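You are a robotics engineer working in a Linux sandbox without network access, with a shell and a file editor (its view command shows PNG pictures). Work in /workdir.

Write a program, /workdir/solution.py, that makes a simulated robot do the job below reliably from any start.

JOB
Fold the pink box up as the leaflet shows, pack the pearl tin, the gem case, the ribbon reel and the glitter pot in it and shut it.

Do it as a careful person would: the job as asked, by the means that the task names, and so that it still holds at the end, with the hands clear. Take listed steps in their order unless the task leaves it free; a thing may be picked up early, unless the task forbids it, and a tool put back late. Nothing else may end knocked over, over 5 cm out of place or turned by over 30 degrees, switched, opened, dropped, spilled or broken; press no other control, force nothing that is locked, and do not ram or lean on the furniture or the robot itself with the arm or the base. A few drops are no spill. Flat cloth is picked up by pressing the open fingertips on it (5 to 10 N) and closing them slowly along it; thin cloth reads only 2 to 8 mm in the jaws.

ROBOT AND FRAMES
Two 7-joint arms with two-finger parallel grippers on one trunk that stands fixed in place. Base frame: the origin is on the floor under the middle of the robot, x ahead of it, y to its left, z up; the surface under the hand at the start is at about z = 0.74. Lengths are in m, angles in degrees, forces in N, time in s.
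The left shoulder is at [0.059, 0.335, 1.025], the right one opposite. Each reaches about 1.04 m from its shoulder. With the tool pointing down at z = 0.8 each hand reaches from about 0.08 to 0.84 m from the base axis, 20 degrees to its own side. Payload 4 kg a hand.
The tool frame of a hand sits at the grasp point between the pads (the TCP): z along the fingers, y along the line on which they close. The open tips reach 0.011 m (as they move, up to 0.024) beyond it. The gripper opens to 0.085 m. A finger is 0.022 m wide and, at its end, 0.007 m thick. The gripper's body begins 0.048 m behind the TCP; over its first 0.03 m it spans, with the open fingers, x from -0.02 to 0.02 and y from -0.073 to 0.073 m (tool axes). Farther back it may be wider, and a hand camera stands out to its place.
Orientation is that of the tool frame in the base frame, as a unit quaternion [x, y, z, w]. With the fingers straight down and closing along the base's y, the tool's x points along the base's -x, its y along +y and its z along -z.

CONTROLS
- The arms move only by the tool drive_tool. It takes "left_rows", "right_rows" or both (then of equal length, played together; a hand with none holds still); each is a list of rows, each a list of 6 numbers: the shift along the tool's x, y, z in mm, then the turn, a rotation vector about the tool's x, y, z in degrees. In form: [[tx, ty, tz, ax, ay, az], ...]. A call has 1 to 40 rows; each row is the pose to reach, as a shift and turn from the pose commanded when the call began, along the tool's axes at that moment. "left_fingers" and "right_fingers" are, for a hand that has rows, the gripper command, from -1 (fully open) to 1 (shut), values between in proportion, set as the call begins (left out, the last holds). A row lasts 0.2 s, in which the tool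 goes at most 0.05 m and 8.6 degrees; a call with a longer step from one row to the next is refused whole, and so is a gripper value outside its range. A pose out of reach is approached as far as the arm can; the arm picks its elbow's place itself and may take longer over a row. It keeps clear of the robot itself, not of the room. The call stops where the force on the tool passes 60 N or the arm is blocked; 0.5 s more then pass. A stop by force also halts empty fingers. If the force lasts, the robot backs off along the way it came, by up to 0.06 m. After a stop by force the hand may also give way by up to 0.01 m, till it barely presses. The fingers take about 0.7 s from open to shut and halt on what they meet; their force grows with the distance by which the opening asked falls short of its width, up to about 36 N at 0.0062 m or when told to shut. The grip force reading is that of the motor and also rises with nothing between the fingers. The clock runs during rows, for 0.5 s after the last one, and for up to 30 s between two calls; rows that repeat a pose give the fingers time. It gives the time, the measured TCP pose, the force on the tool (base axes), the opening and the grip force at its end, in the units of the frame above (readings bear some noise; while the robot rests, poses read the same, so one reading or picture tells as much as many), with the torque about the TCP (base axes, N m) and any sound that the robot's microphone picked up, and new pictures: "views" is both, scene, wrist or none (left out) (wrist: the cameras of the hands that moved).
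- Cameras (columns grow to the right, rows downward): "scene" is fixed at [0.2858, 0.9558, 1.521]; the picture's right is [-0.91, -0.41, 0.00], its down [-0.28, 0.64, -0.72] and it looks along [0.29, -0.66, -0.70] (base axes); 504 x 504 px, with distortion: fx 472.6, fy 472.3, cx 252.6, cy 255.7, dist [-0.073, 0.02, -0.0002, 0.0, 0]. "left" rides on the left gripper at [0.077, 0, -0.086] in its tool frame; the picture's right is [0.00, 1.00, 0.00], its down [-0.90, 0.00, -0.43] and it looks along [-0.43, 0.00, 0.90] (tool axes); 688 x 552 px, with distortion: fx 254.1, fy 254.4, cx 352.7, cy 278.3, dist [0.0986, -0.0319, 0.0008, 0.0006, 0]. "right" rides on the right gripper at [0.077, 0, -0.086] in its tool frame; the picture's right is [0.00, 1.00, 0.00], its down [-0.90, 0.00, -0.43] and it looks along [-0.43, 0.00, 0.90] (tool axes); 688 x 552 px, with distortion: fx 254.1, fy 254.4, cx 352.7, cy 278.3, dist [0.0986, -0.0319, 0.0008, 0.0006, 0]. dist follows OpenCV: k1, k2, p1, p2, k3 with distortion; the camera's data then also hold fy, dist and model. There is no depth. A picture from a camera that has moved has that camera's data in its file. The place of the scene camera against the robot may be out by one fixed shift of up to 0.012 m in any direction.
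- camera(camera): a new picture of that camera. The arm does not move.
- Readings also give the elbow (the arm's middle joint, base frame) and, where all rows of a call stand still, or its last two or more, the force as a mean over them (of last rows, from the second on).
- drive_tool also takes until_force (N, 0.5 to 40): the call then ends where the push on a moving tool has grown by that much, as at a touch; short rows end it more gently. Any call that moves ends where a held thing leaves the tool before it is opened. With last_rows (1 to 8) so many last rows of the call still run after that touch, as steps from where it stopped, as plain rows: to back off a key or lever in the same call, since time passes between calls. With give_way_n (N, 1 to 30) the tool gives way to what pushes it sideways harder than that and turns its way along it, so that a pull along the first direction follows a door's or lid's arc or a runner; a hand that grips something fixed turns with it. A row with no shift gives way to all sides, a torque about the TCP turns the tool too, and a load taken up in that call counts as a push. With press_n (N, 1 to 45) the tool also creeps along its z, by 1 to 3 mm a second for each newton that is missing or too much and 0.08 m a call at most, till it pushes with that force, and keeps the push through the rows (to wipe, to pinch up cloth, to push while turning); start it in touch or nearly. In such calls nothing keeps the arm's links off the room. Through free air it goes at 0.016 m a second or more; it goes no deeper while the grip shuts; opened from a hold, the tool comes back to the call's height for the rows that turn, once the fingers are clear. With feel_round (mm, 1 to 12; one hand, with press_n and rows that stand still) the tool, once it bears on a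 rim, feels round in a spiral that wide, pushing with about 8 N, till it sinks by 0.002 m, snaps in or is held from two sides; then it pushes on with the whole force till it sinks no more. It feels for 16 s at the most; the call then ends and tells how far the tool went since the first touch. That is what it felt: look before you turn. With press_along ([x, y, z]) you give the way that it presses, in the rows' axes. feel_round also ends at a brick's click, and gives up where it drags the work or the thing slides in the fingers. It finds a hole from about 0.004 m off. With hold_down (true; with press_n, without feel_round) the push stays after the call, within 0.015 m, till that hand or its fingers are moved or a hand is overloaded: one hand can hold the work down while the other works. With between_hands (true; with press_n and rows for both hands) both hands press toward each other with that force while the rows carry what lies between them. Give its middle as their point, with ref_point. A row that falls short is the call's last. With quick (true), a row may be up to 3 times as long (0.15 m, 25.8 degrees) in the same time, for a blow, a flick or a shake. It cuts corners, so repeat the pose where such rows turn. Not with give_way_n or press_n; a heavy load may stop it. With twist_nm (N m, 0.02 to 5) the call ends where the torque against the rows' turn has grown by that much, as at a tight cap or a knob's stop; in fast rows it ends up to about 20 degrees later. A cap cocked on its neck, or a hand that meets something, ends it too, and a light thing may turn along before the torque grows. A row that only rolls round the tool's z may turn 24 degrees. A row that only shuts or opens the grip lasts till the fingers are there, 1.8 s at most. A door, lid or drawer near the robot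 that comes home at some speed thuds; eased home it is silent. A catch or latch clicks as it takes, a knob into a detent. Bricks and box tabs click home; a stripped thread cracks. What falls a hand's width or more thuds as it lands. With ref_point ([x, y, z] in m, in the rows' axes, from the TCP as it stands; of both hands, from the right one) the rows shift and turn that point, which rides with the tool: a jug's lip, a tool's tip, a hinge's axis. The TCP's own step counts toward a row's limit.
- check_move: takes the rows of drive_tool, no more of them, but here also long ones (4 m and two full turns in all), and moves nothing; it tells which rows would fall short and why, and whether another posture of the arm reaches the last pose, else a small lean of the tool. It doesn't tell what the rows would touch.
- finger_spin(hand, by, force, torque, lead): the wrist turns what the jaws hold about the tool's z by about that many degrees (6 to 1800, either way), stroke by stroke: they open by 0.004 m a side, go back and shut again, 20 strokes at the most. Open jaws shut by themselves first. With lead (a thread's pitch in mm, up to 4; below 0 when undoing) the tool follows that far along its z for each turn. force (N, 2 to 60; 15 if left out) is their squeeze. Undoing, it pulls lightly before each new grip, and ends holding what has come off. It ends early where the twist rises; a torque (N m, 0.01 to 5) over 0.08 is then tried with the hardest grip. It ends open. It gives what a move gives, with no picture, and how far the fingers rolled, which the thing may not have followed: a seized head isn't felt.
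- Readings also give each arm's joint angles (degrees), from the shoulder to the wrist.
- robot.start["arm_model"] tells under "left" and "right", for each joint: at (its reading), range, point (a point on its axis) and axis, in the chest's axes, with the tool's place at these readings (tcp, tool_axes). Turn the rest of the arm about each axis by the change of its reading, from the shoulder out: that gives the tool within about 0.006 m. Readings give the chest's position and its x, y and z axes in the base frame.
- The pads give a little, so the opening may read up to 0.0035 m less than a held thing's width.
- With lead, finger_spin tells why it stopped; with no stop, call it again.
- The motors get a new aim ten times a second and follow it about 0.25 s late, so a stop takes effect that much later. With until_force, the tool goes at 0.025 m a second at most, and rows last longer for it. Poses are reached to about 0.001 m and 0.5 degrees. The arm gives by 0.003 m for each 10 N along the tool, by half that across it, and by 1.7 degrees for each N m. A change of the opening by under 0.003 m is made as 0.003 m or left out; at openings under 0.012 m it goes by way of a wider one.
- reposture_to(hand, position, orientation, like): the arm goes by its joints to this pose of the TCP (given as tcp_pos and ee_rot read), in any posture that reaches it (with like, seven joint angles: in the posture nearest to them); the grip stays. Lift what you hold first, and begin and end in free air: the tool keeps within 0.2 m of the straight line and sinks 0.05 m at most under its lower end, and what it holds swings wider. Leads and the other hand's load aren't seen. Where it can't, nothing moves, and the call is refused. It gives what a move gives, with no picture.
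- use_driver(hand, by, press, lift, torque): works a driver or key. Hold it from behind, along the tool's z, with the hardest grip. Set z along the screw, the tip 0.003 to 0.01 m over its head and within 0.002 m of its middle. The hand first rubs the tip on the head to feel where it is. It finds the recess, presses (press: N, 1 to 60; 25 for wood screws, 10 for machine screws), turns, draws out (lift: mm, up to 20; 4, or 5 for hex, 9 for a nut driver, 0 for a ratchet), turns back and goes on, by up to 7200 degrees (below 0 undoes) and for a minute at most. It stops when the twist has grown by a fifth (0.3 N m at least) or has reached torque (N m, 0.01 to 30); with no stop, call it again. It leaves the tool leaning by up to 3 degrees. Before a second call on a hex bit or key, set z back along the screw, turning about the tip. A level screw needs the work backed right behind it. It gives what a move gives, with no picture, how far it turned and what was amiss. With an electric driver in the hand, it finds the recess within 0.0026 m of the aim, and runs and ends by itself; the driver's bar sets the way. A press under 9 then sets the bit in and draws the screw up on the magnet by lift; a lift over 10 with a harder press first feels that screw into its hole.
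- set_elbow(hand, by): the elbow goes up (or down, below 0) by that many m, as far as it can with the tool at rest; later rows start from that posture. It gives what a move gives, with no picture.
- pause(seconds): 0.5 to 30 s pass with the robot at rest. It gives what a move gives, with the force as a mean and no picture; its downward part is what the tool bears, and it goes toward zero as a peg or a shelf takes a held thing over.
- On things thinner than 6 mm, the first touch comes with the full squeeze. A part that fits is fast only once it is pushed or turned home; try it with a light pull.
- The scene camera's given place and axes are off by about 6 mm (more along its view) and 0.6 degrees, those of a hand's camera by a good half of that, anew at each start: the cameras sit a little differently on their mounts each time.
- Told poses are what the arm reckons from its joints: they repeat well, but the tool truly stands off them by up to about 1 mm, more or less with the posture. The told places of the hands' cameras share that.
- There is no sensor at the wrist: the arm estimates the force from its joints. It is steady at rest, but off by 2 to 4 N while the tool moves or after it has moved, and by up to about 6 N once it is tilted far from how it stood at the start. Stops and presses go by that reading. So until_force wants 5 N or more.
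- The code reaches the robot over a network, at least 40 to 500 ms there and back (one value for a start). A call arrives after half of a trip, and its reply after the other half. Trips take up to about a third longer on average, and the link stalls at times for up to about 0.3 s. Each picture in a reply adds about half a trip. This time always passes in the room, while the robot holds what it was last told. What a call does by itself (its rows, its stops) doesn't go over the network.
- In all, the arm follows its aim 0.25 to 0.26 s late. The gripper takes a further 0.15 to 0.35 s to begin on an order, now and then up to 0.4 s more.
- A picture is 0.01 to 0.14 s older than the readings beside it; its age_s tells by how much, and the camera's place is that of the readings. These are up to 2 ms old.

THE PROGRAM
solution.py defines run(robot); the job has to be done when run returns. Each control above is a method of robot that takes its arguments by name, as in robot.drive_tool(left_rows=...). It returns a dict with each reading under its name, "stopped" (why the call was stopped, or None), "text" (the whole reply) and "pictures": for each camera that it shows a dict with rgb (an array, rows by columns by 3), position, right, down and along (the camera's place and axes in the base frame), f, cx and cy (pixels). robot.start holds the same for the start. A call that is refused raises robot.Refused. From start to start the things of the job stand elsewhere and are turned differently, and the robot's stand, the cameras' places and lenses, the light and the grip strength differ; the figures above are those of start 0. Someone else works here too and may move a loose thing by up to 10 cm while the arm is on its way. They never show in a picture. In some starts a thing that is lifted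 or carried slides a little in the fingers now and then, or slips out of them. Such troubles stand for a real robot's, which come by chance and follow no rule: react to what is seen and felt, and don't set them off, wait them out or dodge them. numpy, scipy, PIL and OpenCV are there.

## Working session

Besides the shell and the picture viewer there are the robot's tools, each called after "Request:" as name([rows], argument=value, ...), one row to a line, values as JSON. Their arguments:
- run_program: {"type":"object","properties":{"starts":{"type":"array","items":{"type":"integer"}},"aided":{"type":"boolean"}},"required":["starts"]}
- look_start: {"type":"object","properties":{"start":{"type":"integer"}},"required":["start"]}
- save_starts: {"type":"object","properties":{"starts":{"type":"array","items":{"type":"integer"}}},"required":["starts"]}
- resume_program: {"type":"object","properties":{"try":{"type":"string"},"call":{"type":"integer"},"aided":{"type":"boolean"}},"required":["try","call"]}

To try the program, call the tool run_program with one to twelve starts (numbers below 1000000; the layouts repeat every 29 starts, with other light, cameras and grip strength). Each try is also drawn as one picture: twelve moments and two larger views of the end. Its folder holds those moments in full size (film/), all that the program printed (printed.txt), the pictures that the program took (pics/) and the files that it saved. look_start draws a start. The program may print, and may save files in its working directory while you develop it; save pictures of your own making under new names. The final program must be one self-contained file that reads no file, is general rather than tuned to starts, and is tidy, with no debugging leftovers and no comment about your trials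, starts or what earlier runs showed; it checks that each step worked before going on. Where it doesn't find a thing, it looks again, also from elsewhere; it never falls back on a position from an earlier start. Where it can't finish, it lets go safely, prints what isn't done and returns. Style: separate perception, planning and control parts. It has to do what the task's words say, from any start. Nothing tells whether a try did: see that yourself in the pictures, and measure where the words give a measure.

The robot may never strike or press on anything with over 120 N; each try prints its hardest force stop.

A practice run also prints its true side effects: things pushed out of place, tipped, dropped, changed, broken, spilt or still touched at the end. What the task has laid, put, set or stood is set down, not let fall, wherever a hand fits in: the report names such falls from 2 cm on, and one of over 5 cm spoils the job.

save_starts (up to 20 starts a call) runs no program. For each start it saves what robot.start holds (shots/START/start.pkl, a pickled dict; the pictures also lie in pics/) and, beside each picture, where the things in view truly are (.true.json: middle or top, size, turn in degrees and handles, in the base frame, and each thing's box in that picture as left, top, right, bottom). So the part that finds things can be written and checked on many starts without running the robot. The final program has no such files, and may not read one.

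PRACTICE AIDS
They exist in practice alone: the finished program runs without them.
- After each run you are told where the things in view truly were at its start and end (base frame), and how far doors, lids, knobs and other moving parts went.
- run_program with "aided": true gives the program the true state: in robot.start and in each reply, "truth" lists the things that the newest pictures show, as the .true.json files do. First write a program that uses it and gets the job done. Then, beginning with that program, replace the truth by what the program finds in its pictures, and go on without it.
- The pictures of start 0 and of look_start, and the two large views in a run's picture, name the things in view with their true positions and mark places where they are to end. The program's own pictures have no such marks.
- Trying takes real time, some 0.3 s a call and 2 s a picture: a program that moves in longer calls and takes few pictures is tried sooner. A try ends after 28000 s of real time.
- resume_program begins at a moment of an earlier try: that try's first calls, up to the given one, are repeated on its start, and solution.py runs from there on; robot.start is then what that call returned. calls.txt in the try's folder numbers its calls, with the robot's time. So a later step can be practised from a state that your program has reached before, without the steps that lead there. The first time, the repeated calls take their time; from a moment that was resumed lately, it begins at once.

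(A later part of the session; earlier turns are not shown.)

```bash
cd /workdir; ls src tmp | head -100; wc -l src/*.py; cat build.py
```

```text
src:
a_geo.py
b_view.py
c_find.py
d_track.py
e_moves.py
f_place.py
g_arms.py
h_job.py

tmp:
a.png
a1.py
a2.py
a3.py
b.png
dev.py
layouts.pkl
mkres.py
mock.py
o1
o1.txt
o2
o2.txt
ops4_good.py
parts.py
sc.png
t_all.py
t_cand.py
t_fit.py
t_glance.py
t_multi.py
t_plan.py
t_reg.py
t_scan.py
t_show.py
t_start.py
t_sup.py
t_t2.py
t_t3.py
t_terms.py
t_tex.py
t_track.py
t_tray.py
t_x.py
top.png
top.py
v.png
z_aided.py
z_check.py
z_drop.py
z_phys.py
z_res.py
z_trace.py
  206 src/a_geo.py
  122 src/b_view.py
  263 src/c_find.py
   91 src/d_track.py
  311 src/e_moves.py
  214 src/f_place.py
  218 src/g_arms.py
  277 src/h_job.py
 1702 total
import glob,sys
files=sorted(glob.glob('/workdir/src/[a-y]_*.py'))
text=''.join(open(f).read() for f in files)
for extra in sys.argv[1:]: text+='\n\n'+open(extra).read()
compile(text,'solution.py','exec')
open('/workdir/solution.py','w').write(text)
print(len(text.splitlines()),'lines')
```

```bash
cd /workdir; cat src/a_geo.py src/b_view.py
```

```text
"""Fold a pink mailer box from its flat blank, pack four craft supplies into it and shut it.

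Lengths are in mm, angles in degrees. The world frame is the robot's base frame with z counted
from the table top. A "place" is (x, y, heading) on the table. The box frame has its origin under
the middle of the box's base, X toward the lid and Y to the left. A hand's "pose" is the point
between its fingertips with the tool's axes.
"""
import re
from collections import namedtuple
from contextlib import suppress
from functools import partial

import cv2
import numpy as np
from scipy import sparse
from scipy.optimize import least_squares
from scipy.sparse.csgraph import dijkstra
from scipy.spatial.transform import Rotation

# ==================================================================================== geometry

TABLE = np.array([0.0, 0.0, 740.0])
X, Y, Z = np.eye(3)
HANDS = ("left", "right")
OTHER = {"left": "right", "right": "left"}
SIGN = {"left": 1, "right": -1}
WORLD = np.zeros(3)


class Trouble(Exception):
    """A step did not go as planned."""


def sind(angle):
    return np.sin(np.radians(angle))


def cosd(angle):
    return np.cos(np.radians(angle))


def wrap(angle):
    return (angle + 180) % 360 - 180


def vec(*values):
    return np.array(values, float)


def unit(v):
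    return v / np.maximum(np.linalg.norm(v, axis=-1, keepdims=True), 1e-9)


def dot(a, b):
    return np.sum(a * b, axis=-1)


def bearing(v):
    return np.degrees(np.arctan2(v[..., 1], v[..., 0]))


def toward(azimuth):
    return vec(cosd(azimuth), sind(azimuth), 0)


def turn(axis, angle):
    return cv2.Rodrigues(np.radians(angle) * np.asarray(axis, float))[0]


def angle_between(a, b):
    return np.degrees(np.arccos(np.clip((np.sum(a * b) - 1) / 2, -1, 1)))


def ramp(value, low, high):
    """-1 at `low`, +1 at `high`, linear in between."""
    return np.clip(2 * (value - low) / (high - low) - 1, -1, 1)


def tool(camera, lean=0, lean_to=0):
    """Tool axes: fingers down, camera toward one azimuth, the body leaning toward another."""
    upright = np.column_stack([toward(camera), toward(camera - 90), -Z])
    return turn(toward(lean_to + 90), lean) @ upright


def to_world(place, points):
    """Points (n, 3) of a placed thing in the world; places (m, 3) give (m, n, 3)."""
    place, points = np.asarray(place, float), np.asarray(points, float)
    x, y, heading = np.moveaxis(place if place.ndim == 1 else place[:, None], -1, 0)
    c, s = cosd(heading), sind(heading)
    px, py, pz = np.moveaxis(points, -1, 0)
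    return np.stack(np.broadcast_arrays(x + c * px - s * py, y + s * px + c * py, pz), -1)


def to_local(place, points):
    return (np.asarray(points, float) - [place[0], place[1], 0]) @ turn(Z, place[2])


def outline_points(outline, spacing):
    """Points along a polygon, with its inward normal there."""
    outline = np.asarray(outline, float)
    sense = np.sign(cv2.contourArea(outline.astype(np.float32), oriented=True))
    points, inward = [], []
    for a, b in zip(outline, np.roll(outline, -1, 0)):
        count = round(np.linalg.norm(b - a) / spacing)
        points += [a + (b - a) * (i + 0.5) / count for i in range(count)]
        inward += [sense * unit(vec(a[1] - b[1], b[0] - a[0]))] * count
    return np.array(points), np.array(inward)


def half_planes(outline, count=10):
    """Rows (a, b, c) with a x + b y + c >= 0 inside the outline's convex hull."""
    hull = cv2.convexHull(np.float32(outline))[:, 0].astype(float)
    inward = unit((np.roll(hull, -1, 0) - hull) @ [[0, 1], [-1, 0]])
    return np.resize(np.c_[inward, -dot(inward, hull)], (count, 3))


def at_height(points, z):
    points = np.asarray(points, float)
    return np.concatenate([points, np.full(points.shape[:-1] + (1,), float(z))], -1)


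def lattice(*axes):
    return np.stack(np.meshgrid(*axes, indexing="ij"), -1).reshape(-1, len(axes)).astype(float)


# ------------------------------------------------------------------------------ the things

CARD = 3.0
Panel = namedtuple("Panel", "parent hinge axis outline")


def blank_panels():
    """The panels of the flat blank in the box frame; a positive angle folds a panel up."""
    def across(half):
        return np.array(half + [(x, -y) for x, y in half[::-1]], float)

    panels = {
        "base": Panel(None, None, None, across([(-71.5, 86.5), (71.5, 86.5)])),
        "front wall": Panel("base", -71.5 * X, Y, across([(-119.6, 87.3), (-71.5, 87.3)])),
        "wall top": Panel("front wall", -119.6 * X, Y, across([(-126.2, 84), (-119.6, 84)])),
        "inner wall": Panel("wall top", -126.2 * X, Y, across(
            [(-171.5, 29.5), (-174.3, 31.5), (-174.3, 63.5), (-171.5, 65.5), (-171.5, 81), (-126.2, 84)])),
        "back wall": Panel("base", 71.5 * X, -Y, across([(71.5, 87.3), (119.5, 87.3)])),
        "lid": Panel("back wall", 119.5 * X, -Y, across([(119.5, 83), (252.7, 83)])),
        "flap": Panel("lid", 252.7 * X, -Y, across([(252.7, 77), (292, 65)])),
    }
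    side = [(-68.2, 86.5), (68.2, 86.5), (68.2, 135), (-68.2, 135)]
    front_ear = [(-68.2, 89.3), (-68.2, 133.3), (-106.5, 133.3), (-126.5, 123.5), (-126.5, 89.3)]
    back_ear = [(68.2, 89.3), (122.3, 89.3), (122.3, 123.5), (104, 133.3), (68.2, 133.3)]
    wing = [(126, 82), (245.5, 82), (231, 122), (170, 122), (150, 112), (139, 104), (132, 97), (127.5, 89)]
    for name, s in SIGN.items():
        flip = vec(1, s)
        panels[f"{name} side"] = Panel("base", s * 86.5 * Y, s * X, flip * side)
        panels[f"{name} front ear"] = Panel(f"{name} side", -68.2 * X, Y, flip * front_ear)
        panels[f"{name} back ear"] = Panel(f"{name} side", 68.2 * X, -Y, flip * back_ear)
        panels[f"{name} wing"] = Panel("lid", s * 82 * Y, s * X, flip * wing)
    return panels


PANELS = blank_panels()
FRONT = ("front wall", "wall top", "inner wall")
STOPS = {"front wall": 92, "back wall": 91, "lid": 96}


def panel_frames(angles):
    """For each panel, the rotation and shift that take its flat mid-plane to its folded place."""
    frames = {"base": (np.eye(3), Z * CARD / 2)}
    for name, panel in PANELS.items():
        if panel.parent:
            axes, shift = frames[panel.parent]
            fold = turn(panel.axis, angles.get(name, 0))
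            frames[name] = (axes @ fold, axes @ (panel.hinge - fold @ panel.hinge) + shift)
    return frames


def on_panel(angles, name, flat_point):
    """Where a point of the flat blank is when folded, with its panel's axes."""
    axes, shift = panel_frames(angles)[name]
    return axes @ vec(*flat_point) + shift, axes


def box_points(angles, spacing):
    """Points along the edges of all panels."""
    return np.vstack([at_height(np.vstack([PANELS[name].outline, outline_points(PANELS[name].outline, spacing)[0]]), 0)
                      @ axes.T + shift for name, (axes, shift) in panel_frames(angles).items()])


# Size, the size of the label, the red and blue tints of the top, and the spot in the box.
Supply = namedtuple("Supply", "length width label tint slot")
SUPPLY_HEIGHT = 20.0
SUPPLIES = {
    "pearl tin": Supply(50, 50, 44, (0.04, -0.06), (29, 32)),
    "gem case": Supply(56, 40, 35, (0.17, 0.27), (27, -37)),
    "ribbon reel": Supply(50, 50, 50, (-0.11, -0.02), (-29, 32)),
    "glitter pot": Supply(42, 42, 35, (0.09, -0.35), (-31, -37)),
}
TRAY_HALF, TRAY_RIM, TRAY_FLOOR = 90.0, 10.0, 4.0

# The leaflet's easel: origin at the sheet's lower right corner, x to the back, y along the sheet.
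EASEL_WIDTH, EASEL_DEPTH = 430.0, 200.0
EASEL_TOP = vec(153, 0, 265)


def fingertip_reach(opening):
    """How far the fingertips stand out beyond the TCP."""
    return np.sqrt(57.15 ** 2 - (opening / 2 - 5.7) ** 2) - 32.9


# ================================================================================== perception

class View:
    """An undistorted picture with its camera's place in the world."""

    def __init__(self, camera, picture, opening=None, mount=None, blockers=np.zeros((0, 4))):
        self.camera, self.blockers = camera, blockers
        self.lens = np.array([[picture["f"], 0, picture["cx"]],
                              [0, picture.get("fy", picture["f"]), picture["cy"]], [0, 0, 1]])
        self.told = (np.array([picture[key] for key in ("right", "down", "along")], float),
                     1000 * np.asarray(picture["position"], float) - TABLE)
        self.remount(np.zeros(6) if mount is None else mount)
        raw = np.asarray(picture["rgb"])[..., :3]
        rows, columns = raw.shape[:2]
        u, v = cv2.initUndistortRectifyMap(self.lens, np.asarray(picture.get("dist", np.zeros(5)), float),
                                           None, self.lens, (columns, rows), cv2.CV_32FC1)
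        self.rgb = cv2.remap(raw, u, v, cv2.INTER_CUBIC).astype(np.float32)
        self.open = (u > 2) & (u < columns - 3) & (v > 2) & (v < rows - 3)
        self.open[[0, -1]] = self.open[:, [0, -1]] = False
        if opening is not None:
            across, down = np.abs(u - picture["cx"]), v - picture["cy"]
            above_fingers = down < 22 + 0.2 * opening + np.clip(0.6 * (across - 25 - 1.3 * opening), 0, 110)
            self.open &= above_fingers | ((across < opening) & (down < 170))
        self.open = self.open.astype(np.float32)
        self.table = self.table_colour()
        self.rosiness = 2.5 * self.rgb[..., 0] - 1.5 * self.rgb[..., 1]

    def table_colour(self):
        """The median of the greyest colours seen over the table."""
        points = at_height(lattice(np.arange(330, 800, 12), np.arange(-450, 550, 12)), 0)
        colours = self.sample(self.rgb, self.project(points)[None])[0][self.shows(points)]
        colours = colours[(colours[:, 0] < 240) & (colours[:, 1] > 55)]
        if len(colours) < 20:
            return vec(145, 140, 138)
        redness = colours[:, 0] / colours[:, 1]
        return np.median(colours[redness <= np.median(redness)], 0)

    def remount(self, mount):
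        """Correct the told place by a shift and a turn along the camera's own axes."""
        axes, position = self.told
        self.position = position + mount[:3] @ axes
        self.axes = cv2.Rodrigues(np.radians(mount[3:]))[0].T @ axes

    def project(self, points):
        seen = (points - self.position) @ (self.lens @ self.axes).T
        return seen[..., :2] / np.maximum(seen[..., 2:], 1e-3)

    @staticmethod
    def sample(image, pixels):
        """Interpolated values of an image at pixels (rows, columns, 2); 0 outside it."""
        return cv2.remap(image, np.clip(pixels, -9, 9999).astype(np.float32), None, cv2.INTER_LINEAR)

    def shows(self, points):
        """Which points lie in the picture, behind neither the own fingers nor a blocker (x, y, z, radius)."""
        rays, to_blockers = points - self.position, self.blockers[:, :3] - self.position
        along = np.clip(rays @ to_blockers.T / dot(rays, rays)[:, None], 0, 1)
        clear = np.linalg.norm(along[..., None] * rays[:, None] - to_blockers, axis=2) > self.blockers[:, 3]
        return clear.all(1) & (self.sample(self.open, self.project(points)[None])[0] > 0.99)

    def edge_drops(self, pixels, outward, offsets):
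        """How much rosiness falls across each edge point, at each offset along its outward normal."""
        along = outward @ [[0, 1], [-1, 0]]
        centres = pixels[:, None] + offsets[:, None] * outward[:, None]
        return sum(sign * self.sample(self.rosiness, centres + (side * along - sign * outward)[:, None])
                   for sign in (1, -1) for side in (-2, 0, 2)) / 3

    def tint(self):
        """Brightness and the red and blue tints of each pixel, all relative to the table."""
        red, green, blue = np.moveaxis((cv2.GaussianBlur(self.rgb, (0, 0), 1) + 8) / np.float32(self.table + 8), -1, 0)
        return green, np.log(red / green), np.log(blue / green)

    def evidence(self, kind):
        """A map from -1 (surely not) to 1 (surely) of a kind of surface; 0 where nothing is seen."""
        light, red, blue = self.tint()
        pink = np.minimum(ramp(red, 0.06, 0.2), ramp(self.rgb[..., 0] / self.table[0], 0.55, 0.85))
        if kind == "card":
            value = np.maximum(pink, ramp(self.rgb[..., 0], 242, 254))
        elif kind == "any card":
            value = np.maximum(np.minimum(ramp(red, 0.06, 0.2), ramp(blue, -0.12, -0.04)), ramp(self.rgb[..., 0], 242, 254))
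        elif kind == "pink":
            value = pink
        elif kind == "purple":
            value = np.minimum(ramp(blue - 0.6 * red, 0.05, 0.15), ramp(red, 0.02, 0.08))
        elif kind == "dark side":
            value = ramp(np.log(light) - cv2.GaussianBlur(np.log(light), (0, 0), 7), 0.12, -0.12)
        else:
            value = ramp(light, 0.7, 0.5)
        return (value * self.open).astype(np.float32)


def match(clues, xs, ys, headings):
    """The best of a lattice of places, with its mean evidence.

    A clue is a view, its evidence map, points of the thing and the weight of each point.
    """
    shifts = at_height(lattice(xs, ys), 0)
    score = np.zeros((len(headings), len(shifts)), np.float32)
    for view, evidence, points, weights in clues:
        camera = view.lens @ view.axes
        rows, columns = evidence.shape
        moved = ((shifts - view.position) @ camera.T).astype(np.float32).T[:, :, None]
        for i, heading in enumerate(headings):
            u, v, depth = moved + (camera @ turn(Z, heading) @ points.T).astype(np.float32)[:, None]
            depth = np.maximum(depth, 1)
            u, v = np.clip(u / depth + 0.5, 0, columns - 1), np.clip(v / depth + 0.5, 0, rows - 1)
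            score[i] += evidence.ravel()[v.astype(np.int32) * columns + u.astype(np.int32)] @ weights.astype(np.float32)
    i, j = np.unravel_index(np.argmax(score), score.shape)
    return vec(*shifts[j, :2], headings[i]), score[i, j] / max(sum(np.abs(clue[3]).sum() for clue in clues), 1e-9)


def search(clues, centre, spans, step, turn_step, rounds=3):
    """Coarse-to-fine search for the place that fits the clues best."""
    def around(middle, span, spacing):
        return middle + spacing * np.arange(-np.ceil(span / spacing), np.ceil(span / spacing) + 1)

    steps = vec(step, step, turn_step)
    for _ in range(rounds):
        centre, score = match(clues, *map(around, centre, spans, steps))
        spans, steps = 1.5 * steps * (np.asarray(spans) > 0), steps / 2.5
    return vec(centre[0], centre[1], wrap(centre[2])), score
```

```bash
cd /workdir; cat src/e_moves.py
```

```text
# ==================================================================================== planning
#
# A plan maps the names of its phases to lists of moves in the box frame.

Move = namedtuple("Move", "control paths options")
PAD = 11.0
FEEL_DEPTH = 9.0
LIFTS = ("lift", "lift harder", "lift hardest")
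SHUT_FINGERS = np.vstack([lattice([-PAD, PAD], [-5.3, 5.3], [0, -37]), lattice([-7, 7], [-12, 12], [-12, -41])])


def drive(hand, path, step=30, opening=None, **options):
    return Move("drive", {hand: path}, dict(options, step=step, openings={} if opening is None else {hand: opening}))


def drive_both(left, right, step):
    return Move("drive", {"left": left, "right": right}, {"step": step})


def travel(poses, openings=None):
    """From the looking poses through free air; the fingers are shut unless told otherwise."""
    return Move("travel", {hand: [pose] for hand, pose in poses.items()},
                {"openings": {**dict.fromkeys(poses, 0), **(openings or {})}})


def fingers(hand, pose, opening):
    return drive(hand, [pose] * 4, opening=opening)


def grip(hand, pose, width=CARD):
    return Move("grip", {hand: [pose]}, {"width": width})


def hold_down(hand, pose, force):
    return Move("hold_down", {hand: [pose]}, {"force": force})


def let_go(hand, pose):
    return Move("let_go", {hand: [pose]}, {})


def straighten(hand, pose):
    return Move("straighten", {hand: [pose]}, {})


def dwell(seconds):
    return Move("dwell", {}, {"seconds": seconds})


def raised(pose, z):
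    return vec(pose[0][0], pose[0][1], z), pose[1]


def shifted(pose, *shift):
    return pose[0] + shift, pose[1]


def backed(pose, distance):
    return pose[0] - distance * pose[1][:, 2], pose[1]


def plan_crease(name, angles, mover, hold, top, wait, camera_turn=0):
    """Lift a flat panel by its edge with the side of the shut fingers and bend it over to `top`."""
    panel = PANELS[name]
    out = np.cross(Z, panel.axis)
    length = np.max((at_height(panel.outline, 0) - panel.hinge) @ out)
    hinge = panel.hinge + (200 * X if "wing" in name else 0)
    radius, axes, holder = 0.67 * length, tool(bearing(out) + camera_turn), OTHER[mover]

    def at(u, z):
        return hinge + (u + PAD) * out + z * Z, axes

    def lifting(a, squeeze):
        return at(length * cosd(a) - np.interp(a, [0, 15, 40], [squeeze, squeeze - 1, 6]), (length - 4) * sind(a) - 1.5)

    over = [at(radius * cosd(a) - 2 * sind(a), 1.5 + radius * sind(a) + 0.5 * cosd(a))
            for a in [*range(100, top - 4, 10), top]]
    now = angles.get(name, 0)
    outside = length * max(cosd(now), 0) + 12
    rising = [at(length * cosd(a) - 4, min(length * sind(a) - 8, radius))
              for a in np.arange(45 if now < 18 else now, 66, 5)]
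    plan = {"reach": [travel({mover: at(outside, 100), holder: raised(hold, 100)})],
            "hold": [hold_down(holder, hold, 40)]}
    if now < 18:
        plan["feel"] = [drive(mover, [at(outside, 15), at(outside, 7)]),
                        drive(mover, [at(outside - 2, -2), at(outside - 12 - FEEL_DEPTH, -2)], 4)]
        for phase, squeeze in zip(LIFTS, (14, 17, 20)):
            plan[phase] = [drive(mover, [lifting(a, squeeze) for a in (0, 0, 2, 4, 6, 8, 10, 13, 16, 20, 25, 30, 35, 40)], 5)]
        plan["withdraw"] = [drive(mover, [at(outside + 2, 35)])]
    else:
        plan["hold"].append(drive(mover, [at(outside, min(length * sind(now) - 10, radius))]))
    plan["fold"] = [drive(mover, rising + [at(3, radius + 4)] + over, 10), dwell(wait),
                    drive(mover, over[-2::-1] + [at(12, radius + 4), at(32, radius + 4), at(32, 100)]),
                    let_go(holder, raised(hold, 100))]
    return plan


def plan_side(side, angles, mover=None, camera_turn=0, holder_turn=0):
    away = -90 * SIGN[side]
    if camera_turn or holder_turn:
        hold = (vec(0, -60 * SIGN[side], 7.5), tool(away + holder_turn, 20, away))
    else:
        hold = (vec(0, -25 * SIGN[side], 7.5), tool(away, 15, away))
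    return plan_crease(f"{side} side", angles, mover or side, hold, 152, 15, camera_turn)


def plan_wing(side, angles):
    away = -90 * SIGN[side]
    return plan_crease(f"{side} wing", angles, side, (vec(200, -25 * SIGN[side], 7.5), tool(away, 15, away)), 175, 5)


def plan_flap(angles):
    """The flap is only bent upright: its spring against the front wall is what keeps the lid shut."""
    return plan_crease("flap", angles, "left", (vec(145, 0, 7.5), tool(-90, 20, 215)), 98, 0)


def plan_ear(side, end, angles):
    """Sweep an ear round its upright hinge into the box, far enough for it to stay there."""
    s, e, name = SIGN[side], -1 if end == "front" else 1, f"{side} {end} ear"
    top, wait = (150, 0) if end == "front" else (170, 15)
    axes, wall = tool(90 * s), f"{side} side"
    first = min(angles.get(name, 0) - 16, -36 if angles.get(name, 0) < 40 else 40)

    def pushing(a):
        point, panel = on_panel({wall: angles.get(wall, 90), name: a}, name, (108.2 * e, 92 * s, 0))
        tip, normal, push = vec(point[0], point[1], 13), panel[:, 2], unit(panel[:, 2] * [1, 1, 0])
        depth = np.max((tip + SHUT_FINGERS @ axes.T - point) @ normal) + CARD / 2
        return tip - push * depth / (push @ normal), axes

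    sweep = [pushing(a) for a in np.linspace(first, top, 13)]
    hold = (vec(-25 * e, -30 * s, 7.5), tool(-90 * s, 15, -90 * s))
    back = [pushing(a) for a in range(top - 15, 70, -15)]
    return {"reach": [travel({side: raised(sweep[0], 100), OTHER[side]: raised(hold, 100)})],
            "hold": [hold_down(OTHER[side], hold, 32)],
            "fold": [drive(side, sweep[:1]), drive(side, sweep, 20), dwell(wait),
                     drive(side, back + [raised(back[-1], 100)], 20), let_go(OTHER[side], raised(hold, 100))]}


FLOOR_HOLD = (vec(42, 12, 11), tool(0, 27, 45))


def plan_inner_wall(angles):
    """Lift the front wall off the table, take the inner wall by its edge and crease it."""
    def at(x, z):
        return vec(x, 0, z), tool(180)

    def lifting(a, radius):
        return at(-71.5 - PAD - radius * cosd(a), radius * sind(a) - 0.6)

    def gripping(*folds):
        tip, axes = on_panel(dict(zip(FRONT, folds)), "inner wall", (-141.2, 18, 0))
        return tip, axes @ turn(Z, 25) @ np.column_stack([Y, Z, X])

    scoop, aside = backed(gripping(45, 0, 0), 13), (vec(-210, 0, 90), tool(90))
    flat = angles.get("front wall", 0) <= 10
    plan = {"reach": [travel({"left": raised(FLOOR_HOLD, 100), "right": at(-195, 100) if flat else aside})],
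            "hold": [hold_down("left", FLOOR_HOLD, 35)]}
    if flat:
        plan["feel"] = [drive("right", [at(-194, 15), at(-194, 7)]),
                        drive("right", [at(-192, -0.6), at(-182.5 + FEEL_DEPTH, -0.6)], 4)]
        plan["lift"] = [drive("right", [lifting(a, 93) for a in (4, 9, 14, 19)]
                              + [lifting(12, 94), lifting(5, 96), at(-186, 6), at(-190, 5), at(-190, -0.6)]
                              + [lifting(0, 93)] * 2 + [lifting(a, 94) for a in range(5, 61, 5)], 10),
                        drive("right", [at(-156, 70), at(-186, 40), at(-206, 40)], 15),
                        straighten("right", aside)]
    plan["grip"] = [drive("right", [shifted(scoop, *shift) for shift in
                                    ((-40, 0, 10), (-35, 0, -6), (-10, 0, -6), (0, 0, 0))], 20, opening=85),
                    grip("right", gripping(45, 0, 0))]
    plan["miss"] = [fingers("right", gripping(45, 0, 0), 60), drive("right", [backed(gripping(45, 0, 0), 60), aside])]
    plan["crease"] = [drive("right", [gripping(*folds) for folds in
                                      ((35, 10, 20), (20, 18, 55), (6, 22, 97), (25, 15, 65), (50, 10, 50))], 10),
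                      fingers("right", gripping(50, 10, 50), 40),
                      drive("right", [backed(gripping(50, 10, 50), 55)], 20),
                      straighten("right", (vec(-150, 5, 125), tool(90))),
                      let_go("left", raised(FLOOR_HOLD, 100))]
    return plan


def plan_roll(angles):
    """Raise the front wall, roll the inner wall over the ears and press its tabs home."""
    def astride(x, z, tilt):
        """Open fingers, tilted back over the wall, with the leading fingertip at x, z."""
        along, down = vec(cosd(tilt), 0, sind(tilt)), vec(sind(tilt), 0, -cosd(tilt))
        return vec(x, 5, z) - 18 * along - PAD * sind(20) * down, turn(-Y, tilt) @ tool(90, 20, 270)

    def behind(a):
        x, _, z = on_panel(dict(zip(FRONT, (a, 2, 60))), "inner wall", (-150.2, 0, -1.5))[0]
        return astride(x, z, 48)

    rolling = [(-54, 68, 46), (-53, 60, 38), (-53, 52, 35), (-53, 44, 32), (-54, 36, 28), (-57, 28, 18),
               (-61, 22, 8), (-64, 17, 0)]
    over, pinch, ridge = astride(-136, 122, 20), astride(-50.2, 20, 0), (vec(-67, 60, 66), tool(90, 35, 90))
    return {
        "reach": [travel({"left": raised(FLOOR_HOLD, 100), "right": over})],
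        "hold": [hold_down("left", FLOOR_HOLD, 35)],
        "roll": [drive("right", [over, astride(-163, 54, 48)], opening=36),
                 drive("right", [behind(a) for a in (20, 35, 50, 65, 78)], 10),
                 drive("right", [astride(*via) for via in rolling], 4),
                 fingers("right", pinch, 0)],
        "lock": [let_go("left", raised(FLOOR_HOLD, 100)), drive("left", [raised(ridge, 95)]),
                 hold_down("left", ridge, 35)],
        "squeeze": [fingers("right", pinch, 22), fingers("right", pinch, 0)],
        "leave": [fingers("right", raised(pinch, 24), 40), drive("right", [raised(pinch, 110)]),
                  let_go("left", raised(ridge, 110)), straighten("right", shifted(pinch, 0, -40, 120))],
    }


def plan_back_wall(angles):
    """Raise the back wall by the lid's left wing, letting the grip turn once on the way."""
    hinge, tilt = vec(71.5, 0, 1.5), turn(X, angles.get("left wing", 100) - 90)
    grasp = vec(195, 82, 1.5) + 16 * tilt[:, 2]
    hold, now = (vec(-74, -55, 55), tool(180, 20, 235)), angles.get("back wall", 0)

    def at(a, lean, pull=0):
        swing = turn(-Y, a)
        return hinge + swing @ (grasp - hinge + pull * X), swing @ tilt @ tool(0, lean, 0)

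    return {
        "reach": [travel({"left": shifted(at(now, 22), *(70 * turn(-Y, now) @ tilt[:, 2])), "right": raised(hold, 110)},
                         {"left": 30})],
        "hold": [hold_down("right", hold, 25)],
        "fold": [drive("left", [at(now, 22)]), grip("left", at(now, 22)),
                 drive("left", [at(a, 22, 1) for a in [*np.arange(now + 6, 61, 6), 50, 40, 30, 24]], 15),
                 fingers("left", at(24, 22), 14), drive("left", [at(24, 52)]), grip("left", at(24, 52)),
                 drive("left", [at(a, 52, 1) for a in [*range(30, 91, 6), 92]], 15), dwell(15),
                 drive("left", [at(a, 52) for a in (80, 70, 60, 52)], 15),
                 fingers("left", at(52, 52), 30), drive("left", [backed(at(52, 52), 70)]),
                 let_go("right", raised(hold, 110))],
    }


def plan_packing(angles):
    """The poses over the supplies' slots, to choose the box's place by."""
    return {name: [drive("right", [(vec(*supply.slot, z), tool(0)) for z in (90, 10)], opening=supply.width)]
            for name, supply in SUPPLIES.items()}


def plan_supply(name, foot, heading):
    """Take a supply with the hand at a heading, carry it low over the side wall and set it into its slot."""
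    supply = SUPPLIES[name]
    wide = supply.width + 16
    pick = foot + 7.5 * Z, tool(heading)
    held = backed(pick, fingertip_reach(wide) - fingertip_reach(supply.width))
    slot = vec(*supply.slot, CARD + held[0][2] - foot[2]), tool(0)
    return {
        "reach": [travel({"right": raised(pick, 75)}, {"right": wide})],
        "lower": [drive("right", [raised(pick, foot[2] + 28)]), drive("right", [pick], 5, until_force=12)],
        "grip": [grip("right", held, supply.width)],
        "lift": [drive("right", [raised(held, 72)], 15)],
        "carry": [drive("right", [(vec(supply.slot[0], min(foot[1], -130), 72), slot[1]), raised(slot, 72)], 20)],
        "set down": [drive("right", [raised(slot, 34)], 15), drive("right", [slot], 4, until_force=8)],
        "release": [fingers("right", slot, supply.width + 6), drive("right", [raised(slot, 90)], 20)],
    }


def plan_shutting(angles):
    """The left hand swings the lid over and bears on it; the right tucks the flap in and presses."""
    hold = (vec(-32, -88, 54), tool(215, 28, 255))

    def on_lid(lid, distance, sink):
        return on_panel({"back wall": 90, "lid": lid}, "lid", (119.5 + distance, 20, sink - 1.5))[0]

    def pushing(lid, distance, lean, sink=1):
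        axes = tool(0, lean, 0)
        return on_lid(lid, distance, sink) + PAD * axes[:, 0], axes

    def astride(lid, distance, lean, opening, sink=1, camera=90):
        """One fingertip on the lid, the other behind the back wall."""
        return on_lid(lid, distance, sink) + opening / 2 * vec(cosd(lean), 0, -sind(lean)), tool(camera, lean, 0)

    def tucking(lid, flap, lean, sink=0):
        axes = tool(180, lean, 180)
        point = on_panel({"back wall": 90, "lid": lid, "flap": flap}, "flap", (280.7, -15, sink - 1.5))[0]
        return point + PAD * axes[:, 0], axes

    now = angles.get("back wall", 40)
    raising = [(vec(80.5 + 181.2 * cosd(a), 20, 181.2 * sind(a) - 24), tool(0)) for a in np.linspace(now - 6, 85, 6)]
    start = shifted(raising[0], 20, 0, 8)
    closing = [(10, 102, 1), (20, 95, 4), (28, 85, 9), (35, 75, 14), (43, 60, 20), (50, 48, 26), (55, 40, 30), (58, 36, 32)]
    tucks = [(64, 62, 0, 1), (64, 75, 0, 1), (64, 88, 3, 2), (64, 100, 6, 3), (65, 112, 8, 3), (69, 110, 8, 3),
             (73, 107, 8, 3), (76.5, 103, 8, 3)]
    first, last = tucking(64, 50, 0), tucking(76.5, 103, 8)
    press, shut = (vec(-49, -15, 48), tool(180)), astride(90, 31.5, 39, 42)
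    behind = vec(170, 30, 140), tool(90, 15, 0)
    return {
        "reach": [travel({"left": raised(start, 235), "right": raised(hold, 120)})],
        "hold": [hold_down("right", hold, 28)],
        "swing": [drive("left", [start]), drive("left", raising + [pushing(0, 107, 0, 0)], 20),
                  drive("left", [pushing(*via) for via in closing], 12),
                  drive("left", [astride(58, 36, 32, 0, camera=camera) for camera in (0, 45, 90)]),
                  fingers("left", astride(58, 32, 34, 0), 12),
                  drive("left", [astride(58, 32, 34, 20)] + [astride(58, 32, 34, 42)] * 3, opening=42),
                  drive("left", [astride(58, 32, 42, 44)]),
                  let_go("right", (vec(-100, -130, 100), hold[1]))],
        "tuck": [drive("left", [astride(64, 31.5, 39, 42, 2)], 10),
                 drive("right", [shifted(first, -20, -80, 30), shifted(first, 0, 0, 25)]), drive("right", [first], 6),
                 drive_both([astride(lid, 31.5, 39, 42, 2 + sink) for lid, _, _, sink in tucks],
                            [tucking(*via) for via in tucks], 2),
                 drive("right", [shifted(last, -10, 0, 1), shifted(last, -25, 0, 10), shifted(last, -25, 0, 50)], 8)],
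        "press": [drive("right", [shifted(press, 3, 0, 52)]), drive_both([shut], [press], 5)],
        "leave": [drive("left", [behind, raised(behind, 235)], 20),
                  let_go("right", shifted(press, -40, -125, 130))],
    }


def wall_grip(side, angles, camera):
    """A pose that pinches a raised side wall."""
    tip, _ = on_panel(angles, f"{side} side", (10, 112 * SIGN[side], 0))
    return tip, tool(camera, 90 - angles[f"{side} side"], 90 * SIGN[side])
```

```bash
cd /workdir; cat src/h_job.py
```

```text
# ------------------------------------------------------------------------------------- the job

class Job:
    """What is known of the table, and the work on it."""

    def __init__(self, robot):
        self.arms = Arms(robot)
        self.mounts = {camera: np.zeros(6) for camera in ("scene", *HANDS)}
        self.place, self.angles, self.room = None, {}, None
        self.unsettled = None

    # Looking

    def view(self, camera, picture=None):
        picture = picture or self.arms.call("camera", camera=camera)["pictures"][camera]
        blockers = np.vstack([self.arms.balls(hand) for hand in HANDS if hand != camera])
        return View(camera, picture, self.arms.width(camera) if camera in HANDS else None, self.mounts[camera], blockers)

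    def survey(self):
        """Find the blank and what stands around it, and calibrate the cameras on the blank."""
        first = [self.view(camera, picture) for camera, picture in self.arms.reading["pictures"].items()]
        views = first
        for _ in range(3):
            place = search_box(views, vec(480, 100, 0), {}, (200, 280, 180))
            views = []
            for poses in survey_poses(place):
                self.arms.travel({hand: [pose] for hand, pose in poses.items()}, dict.fromkeys(HANDS, 0))
                views += [self.view(hand) for hand in HANDS]
            views.append(self.view("scene"))
            self.place, _, quality = fit_box(views, search_box(views, place, {}, (30, 30, 8)), {}, self.mounts)
            tray, tray_quality = find_tray(first + views)
            if quality > 0.7 and tray_quality > 0.2:
                edge = find_table_edge(views, min(self.place[0] - 60, tray[0] - 70))
                self.room = Room(tray, find_easel(first + views[:2])[0], edge)
                return
            for mount in self.mounts.values():
                mount[:] = 0
            views = views[-3:]
        raise Trouble("the blank and the tray are not both to be found")

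    def look(self, usual=()):
        """Stand back and see where the box is and how the hinges that were worked on stand."""
        elsewhere, lost = survey_poses(self.place), False
        height = 235 if "lid" in usual or "lid" in self.angles else 196
        for attempt in range(5):
            self.arms.come_back(elsewhere[attempt % 3] if lost else look_poses(self.room, self.place, height))
            place, angles, quality = track_box([self.view(hand) for hand in HANDS], self.place, self.angles, dict(usual))
            lost = quality < 0.45
            if not lost:
                far = np.linalg.norm(place[:2] - self.place[:2]) > 40
                self.place, self.angles = place, {**angles, "tabs": self.arms.clicks}
                if not far:
                    return
        raise Trouble("the box is not to be seen")

    def glance(self, hands):
        """Make sure, right before touching it, that the box is still where it was."""
        if has_moved([self.view(hand) for hand in hands], self.place, self.angles):
            raise Trouble("the box has been moved")

    # Carrying plans out

    def perform(self, moves):
        """Make moves of the box frame; True if the last one ended at a touch."""
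        touched = False
        for move in moves:
            paths = {hand: [world_pose(self.place, pose) for pose in path] for hand, path in move.paths.items()}
            touched = getattr(self.arms, move.control)(paths, **move.options)
        return touched

    def take_hold(self, plan):
        self.perform(plan["reach"])
        self.glance(HANDS)
        self.perform(plan["hold"])

    def feel_edge(self, moves):
        """Push against a card edge, and correct the box's place by where it stopped the fingers."""
        self.perform(moves)
        (hand, path), = moves[-1].paths.items()
        before, after = (to_world(self.place, tip) for tip, _ in path[-2:])
        outward = unit((before - after) * [1, 1, 0])
        offset = (self.arms.pose(hand)[0] - after) @ outward - FEEL_DEPTH
        if abs(offset) > 6:
            raise Trouble("the card's edge is not felt where it should be")
        self.place = self.place + offset * outward
        return hand, outward

    def make_room(self, plans):
        """Slide the box by one of its walls if the next plan has no room where it is, or it is too near the edge."""
        strain = max(self.room.plan_strain(plans[0], self.place[None])[0], self.room.overhang(self.place) - 25)
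        slide = plan_slide(self.room, self.place, self.angles, plans) if strain > 4 else None
        if slide is None or self.room.plan_strain(plans[0], slide.route[-1:])[0] > strain - 3:
            return
        hand, pose, route = slide
        self.arms.come_back({OTHER[hand]: park_pose(OTHER[hand])})
        self.perform([travel({hand: backed(pose, 75)}, {hand: 34})])
        self.glance([hand])
        self.perform([drive(hand, [pose], 15), grip(hand, pose)])
        try:
            self.arms.drive({hand: [world_pose(place, pose) for place in route[1:]]}, 15)
        finally:
            tip, axes = self.arms.pose(hand)
            self.place = min(route, key=lambda place: np.linalg.norm(world_pose(place, pose)[0] - tip)
                             + angle_between(world_pose(place, pose)[1], axes))
        self.perform([fingers(hand, pose, 20), drive(hand, [backed(pose, 75)])])
        self.look()

    # The kinds of work

    def lift_edge(self, plan):
        for phase in LIFTS:
            hand, outward = self.feel_edge(plan["feel"])
            self.perform(plan[phase])
            if self.arms.force(hand) @ outward > 4:
                return
            self.perform(plan["withdraw"])
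        raise Trouble("the card's edge keeps slipping off the fingers")

    def crease(self, plan):
        self.take_hold(plan)
        if "feel" in plan:
            self.lift_edge(plan)
        self.perform(plan["fold"])

    def crease_inner_wall(self, plan):
        self.take_hold(plan)
        if "feel" in plan:
            self.feel_edge(plan["feel"])
            self.perform(plan["lift"])
        try:
            self.perform(plan["grip"])
        except Trouble:
            self.perform(plan["miss"])
            raise
        self.perform(plan["crease"])

    def roll_front(self, plan):
        self.take_hold(plan)
        clicks = self.arms.clicks
        self.perform(plan["roll"] + plan["lock"])
        for _ in range(3):
            self.perform(plan["squeeze"])
            if self.arms.clicks >= clicks + 2:
                break
        self.perform(plan["leave"])

    def shut(self, plan):
        self.take_hold(plan)
        try:
            for phase in ("swing", "tuck", "press"):
                self.perform(plan[phase])
        finally:
            self.perform(plan["leave"])

    # Packing

    def pack(self, _):
        self.arms.come_back({"left": park_pose("left")})
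        viewpoint = 0
        for _ in range(16):
            self.arms.come_back({"right": packing_view(self.place, self.room.tray, viewpoint)})
            view = self.view("right")
            if has_moved([view], self.place, self.angles):
                raise Trouble("the box has been moved")
            spots = find_supplies(view, self.place, self.room.tray)
            left = [name for name in SUPPLIES if name not in spots or not is_packed(self.place, spots[name])]
            name = self.unsettled or next(iter(left), None)
            if name is None:
                self.angles["packed"] = 1
                return
            viewpoint = 0 if name in spots else viewpoint + 1
            if name in spots:
                try:
                    self.put_in(name, spots)
                except Trouble as trouble:
                    print(f"{name}: {trouble}")
                    self.arms.withdraw(100)
        raise Trouble(f"the {name} is not packed")

    def put_in(self, name, spots):
        """Pack one supply. It is unsettled from the lift on, so that it is taken up again if it slips out."""
        box, tray, self.unsettled = self.place, self.room.tray, None

        def plan_for(spot):
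            heading = grip_heading(self.room, box, self.angles, name, {**spots, name: spot})
            return plan_supply(name, to_local(box, foot_of(box, tray, spot)), heading)

        self.perform(plan_for(spots[name])["reach"])
        spot = find_supply(self.view("right"), name, spots[name], 12, box, tray)
        if spot is None:
            raise Trouble("it has been moved")
        plan = plan_for(spot)
        if self.perform(plan["lower"]):
            raise Trouble("something is in the fingers' way")
        self.perform(plan["grip"])
        held = find_supply(self.view("right"), name, spot, 30, box, tray)
        if held is not None and np.linalg.norm(held[:2] - spot[:2]) > 9:
            raise Trouble("it is held off its middle")
        self.unsettled = name
        for phase in ("lift", "carry", "set down"):
            self.perform(plan[phase])
            self.arms.check_grip("right")
        self.perform(plan["release"])
        self.unsettled = None

    # The whole

    def carry_out(self, step, later):
        for attempt in range(4):
            if step.is_done(self.angles, slack=6 * attempt):
                return
            try:
                self.make_room(plans_ahead([step, *later], self.angles))
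                step.work(self, step.plan(self.angles))
            except Trouble as trouble:
                print(f"{step.title}: {trouble}")
                self.arms.withdraw(120)
            self.look({name: usual for name, (usual, _) in step.leaves.items() if name in PANELS})
        if not step.is_done(self.angles, slack=20):
            raise Trouble("it does not come right")


class Step(namedtuple("Step", "title plan work leaves")):
    """`leaves` gives, for each hinge, the usual angle after the step and the least that will do."""

    def is_done(self, angles, slack):
        return all(angles.get(name, 0) >= least - slack * least / 90 for name, (_, least) in self.leaves.items())


def plans_ahead(steps, angles):
    plans = []
    for step in steps:
        plans.append(step.plan(angles))
        angles = {**angles, **{name: usual for name, (usual, _) in step.leaves.items()}}
    return plans


def list_steps(job):
    def side_leaves(side):
        return {f"{side} side": (88, 70), f"{side} front ear": (-18, -90), f"{side} back ear": (-18, -90)}

    first = min(HANDS, key=lambda side: plan_first_side(job.room, job.place, side, {})[1])
    return [
        Step(f"fold up the {first} side", lambda angles: plan_first_side(job.room, job.place, first, angles)[0],
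             Job.crease, side_leaves(first)),
        Step(f"fold up the {OTHER[first]} side", partial(plan_side, OTHER[first]), Job.crease, side_leaves(OTHER[first])),
        *[Step(f"turn in the {side} front ear", partial(plan_ear, side, "front"),
               Job.crease, {f"{side} front ear": (79, 68)}) for side in HANDS],
        Step("crease the inner wall", plan_inner_wall, Job.crease_inner_wall,
             {"front wall": (21, 8), "inner wall": (49, 28)}),
        Step("roll the front wall and lock it", plan_roll, Job.roll_front,
             {"front wall": (89, 78), "wall top": (86, 0), "inner wall": (92, 0), "tabs": (2, 1)}),
        *[Step(f"turn in the {side} back ear", partial(plan_ear, side, "back"),
               Job.crease, {f"{side} back ear": (102, 88)}) for side in HANDS],
        *[Step(f"crease the {side} wing", partial(plan_wing, side),
               Job.crease, {f"{side} wing": (101, 93)}) for side in HANDS],
        Step("crease the flap", plan_flap, Job.crease, {"flap": (48, 36)}),
        Step("raise the back wall", plan_back_wall, Job.crease, {"back wall": (41, 30)}),
        Step("pack the supplies", plan_packing, Job.pack, {"packed": (1, 1)}),
        Step("shut the lid", plan_shutting, Job.shut, {"back wall": (88, 80), "lid": (94, 85), "flap": (86, 0)}),
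    ]


def run(robot):
    job, steps = Job(robot), None
    try:
        job.survey()
        job.look()
        steps = list_steps(job)
        while steps:
            job.carry_out(steps[0], steps[1:])
            steps.pop(0)
    except Trouble as trouble:
        print(f"Giving up: {trouble}. Not done:", ", ".join(step.title for step in steps) if steps else "everything")
        job.arms.withdraw(200)
```

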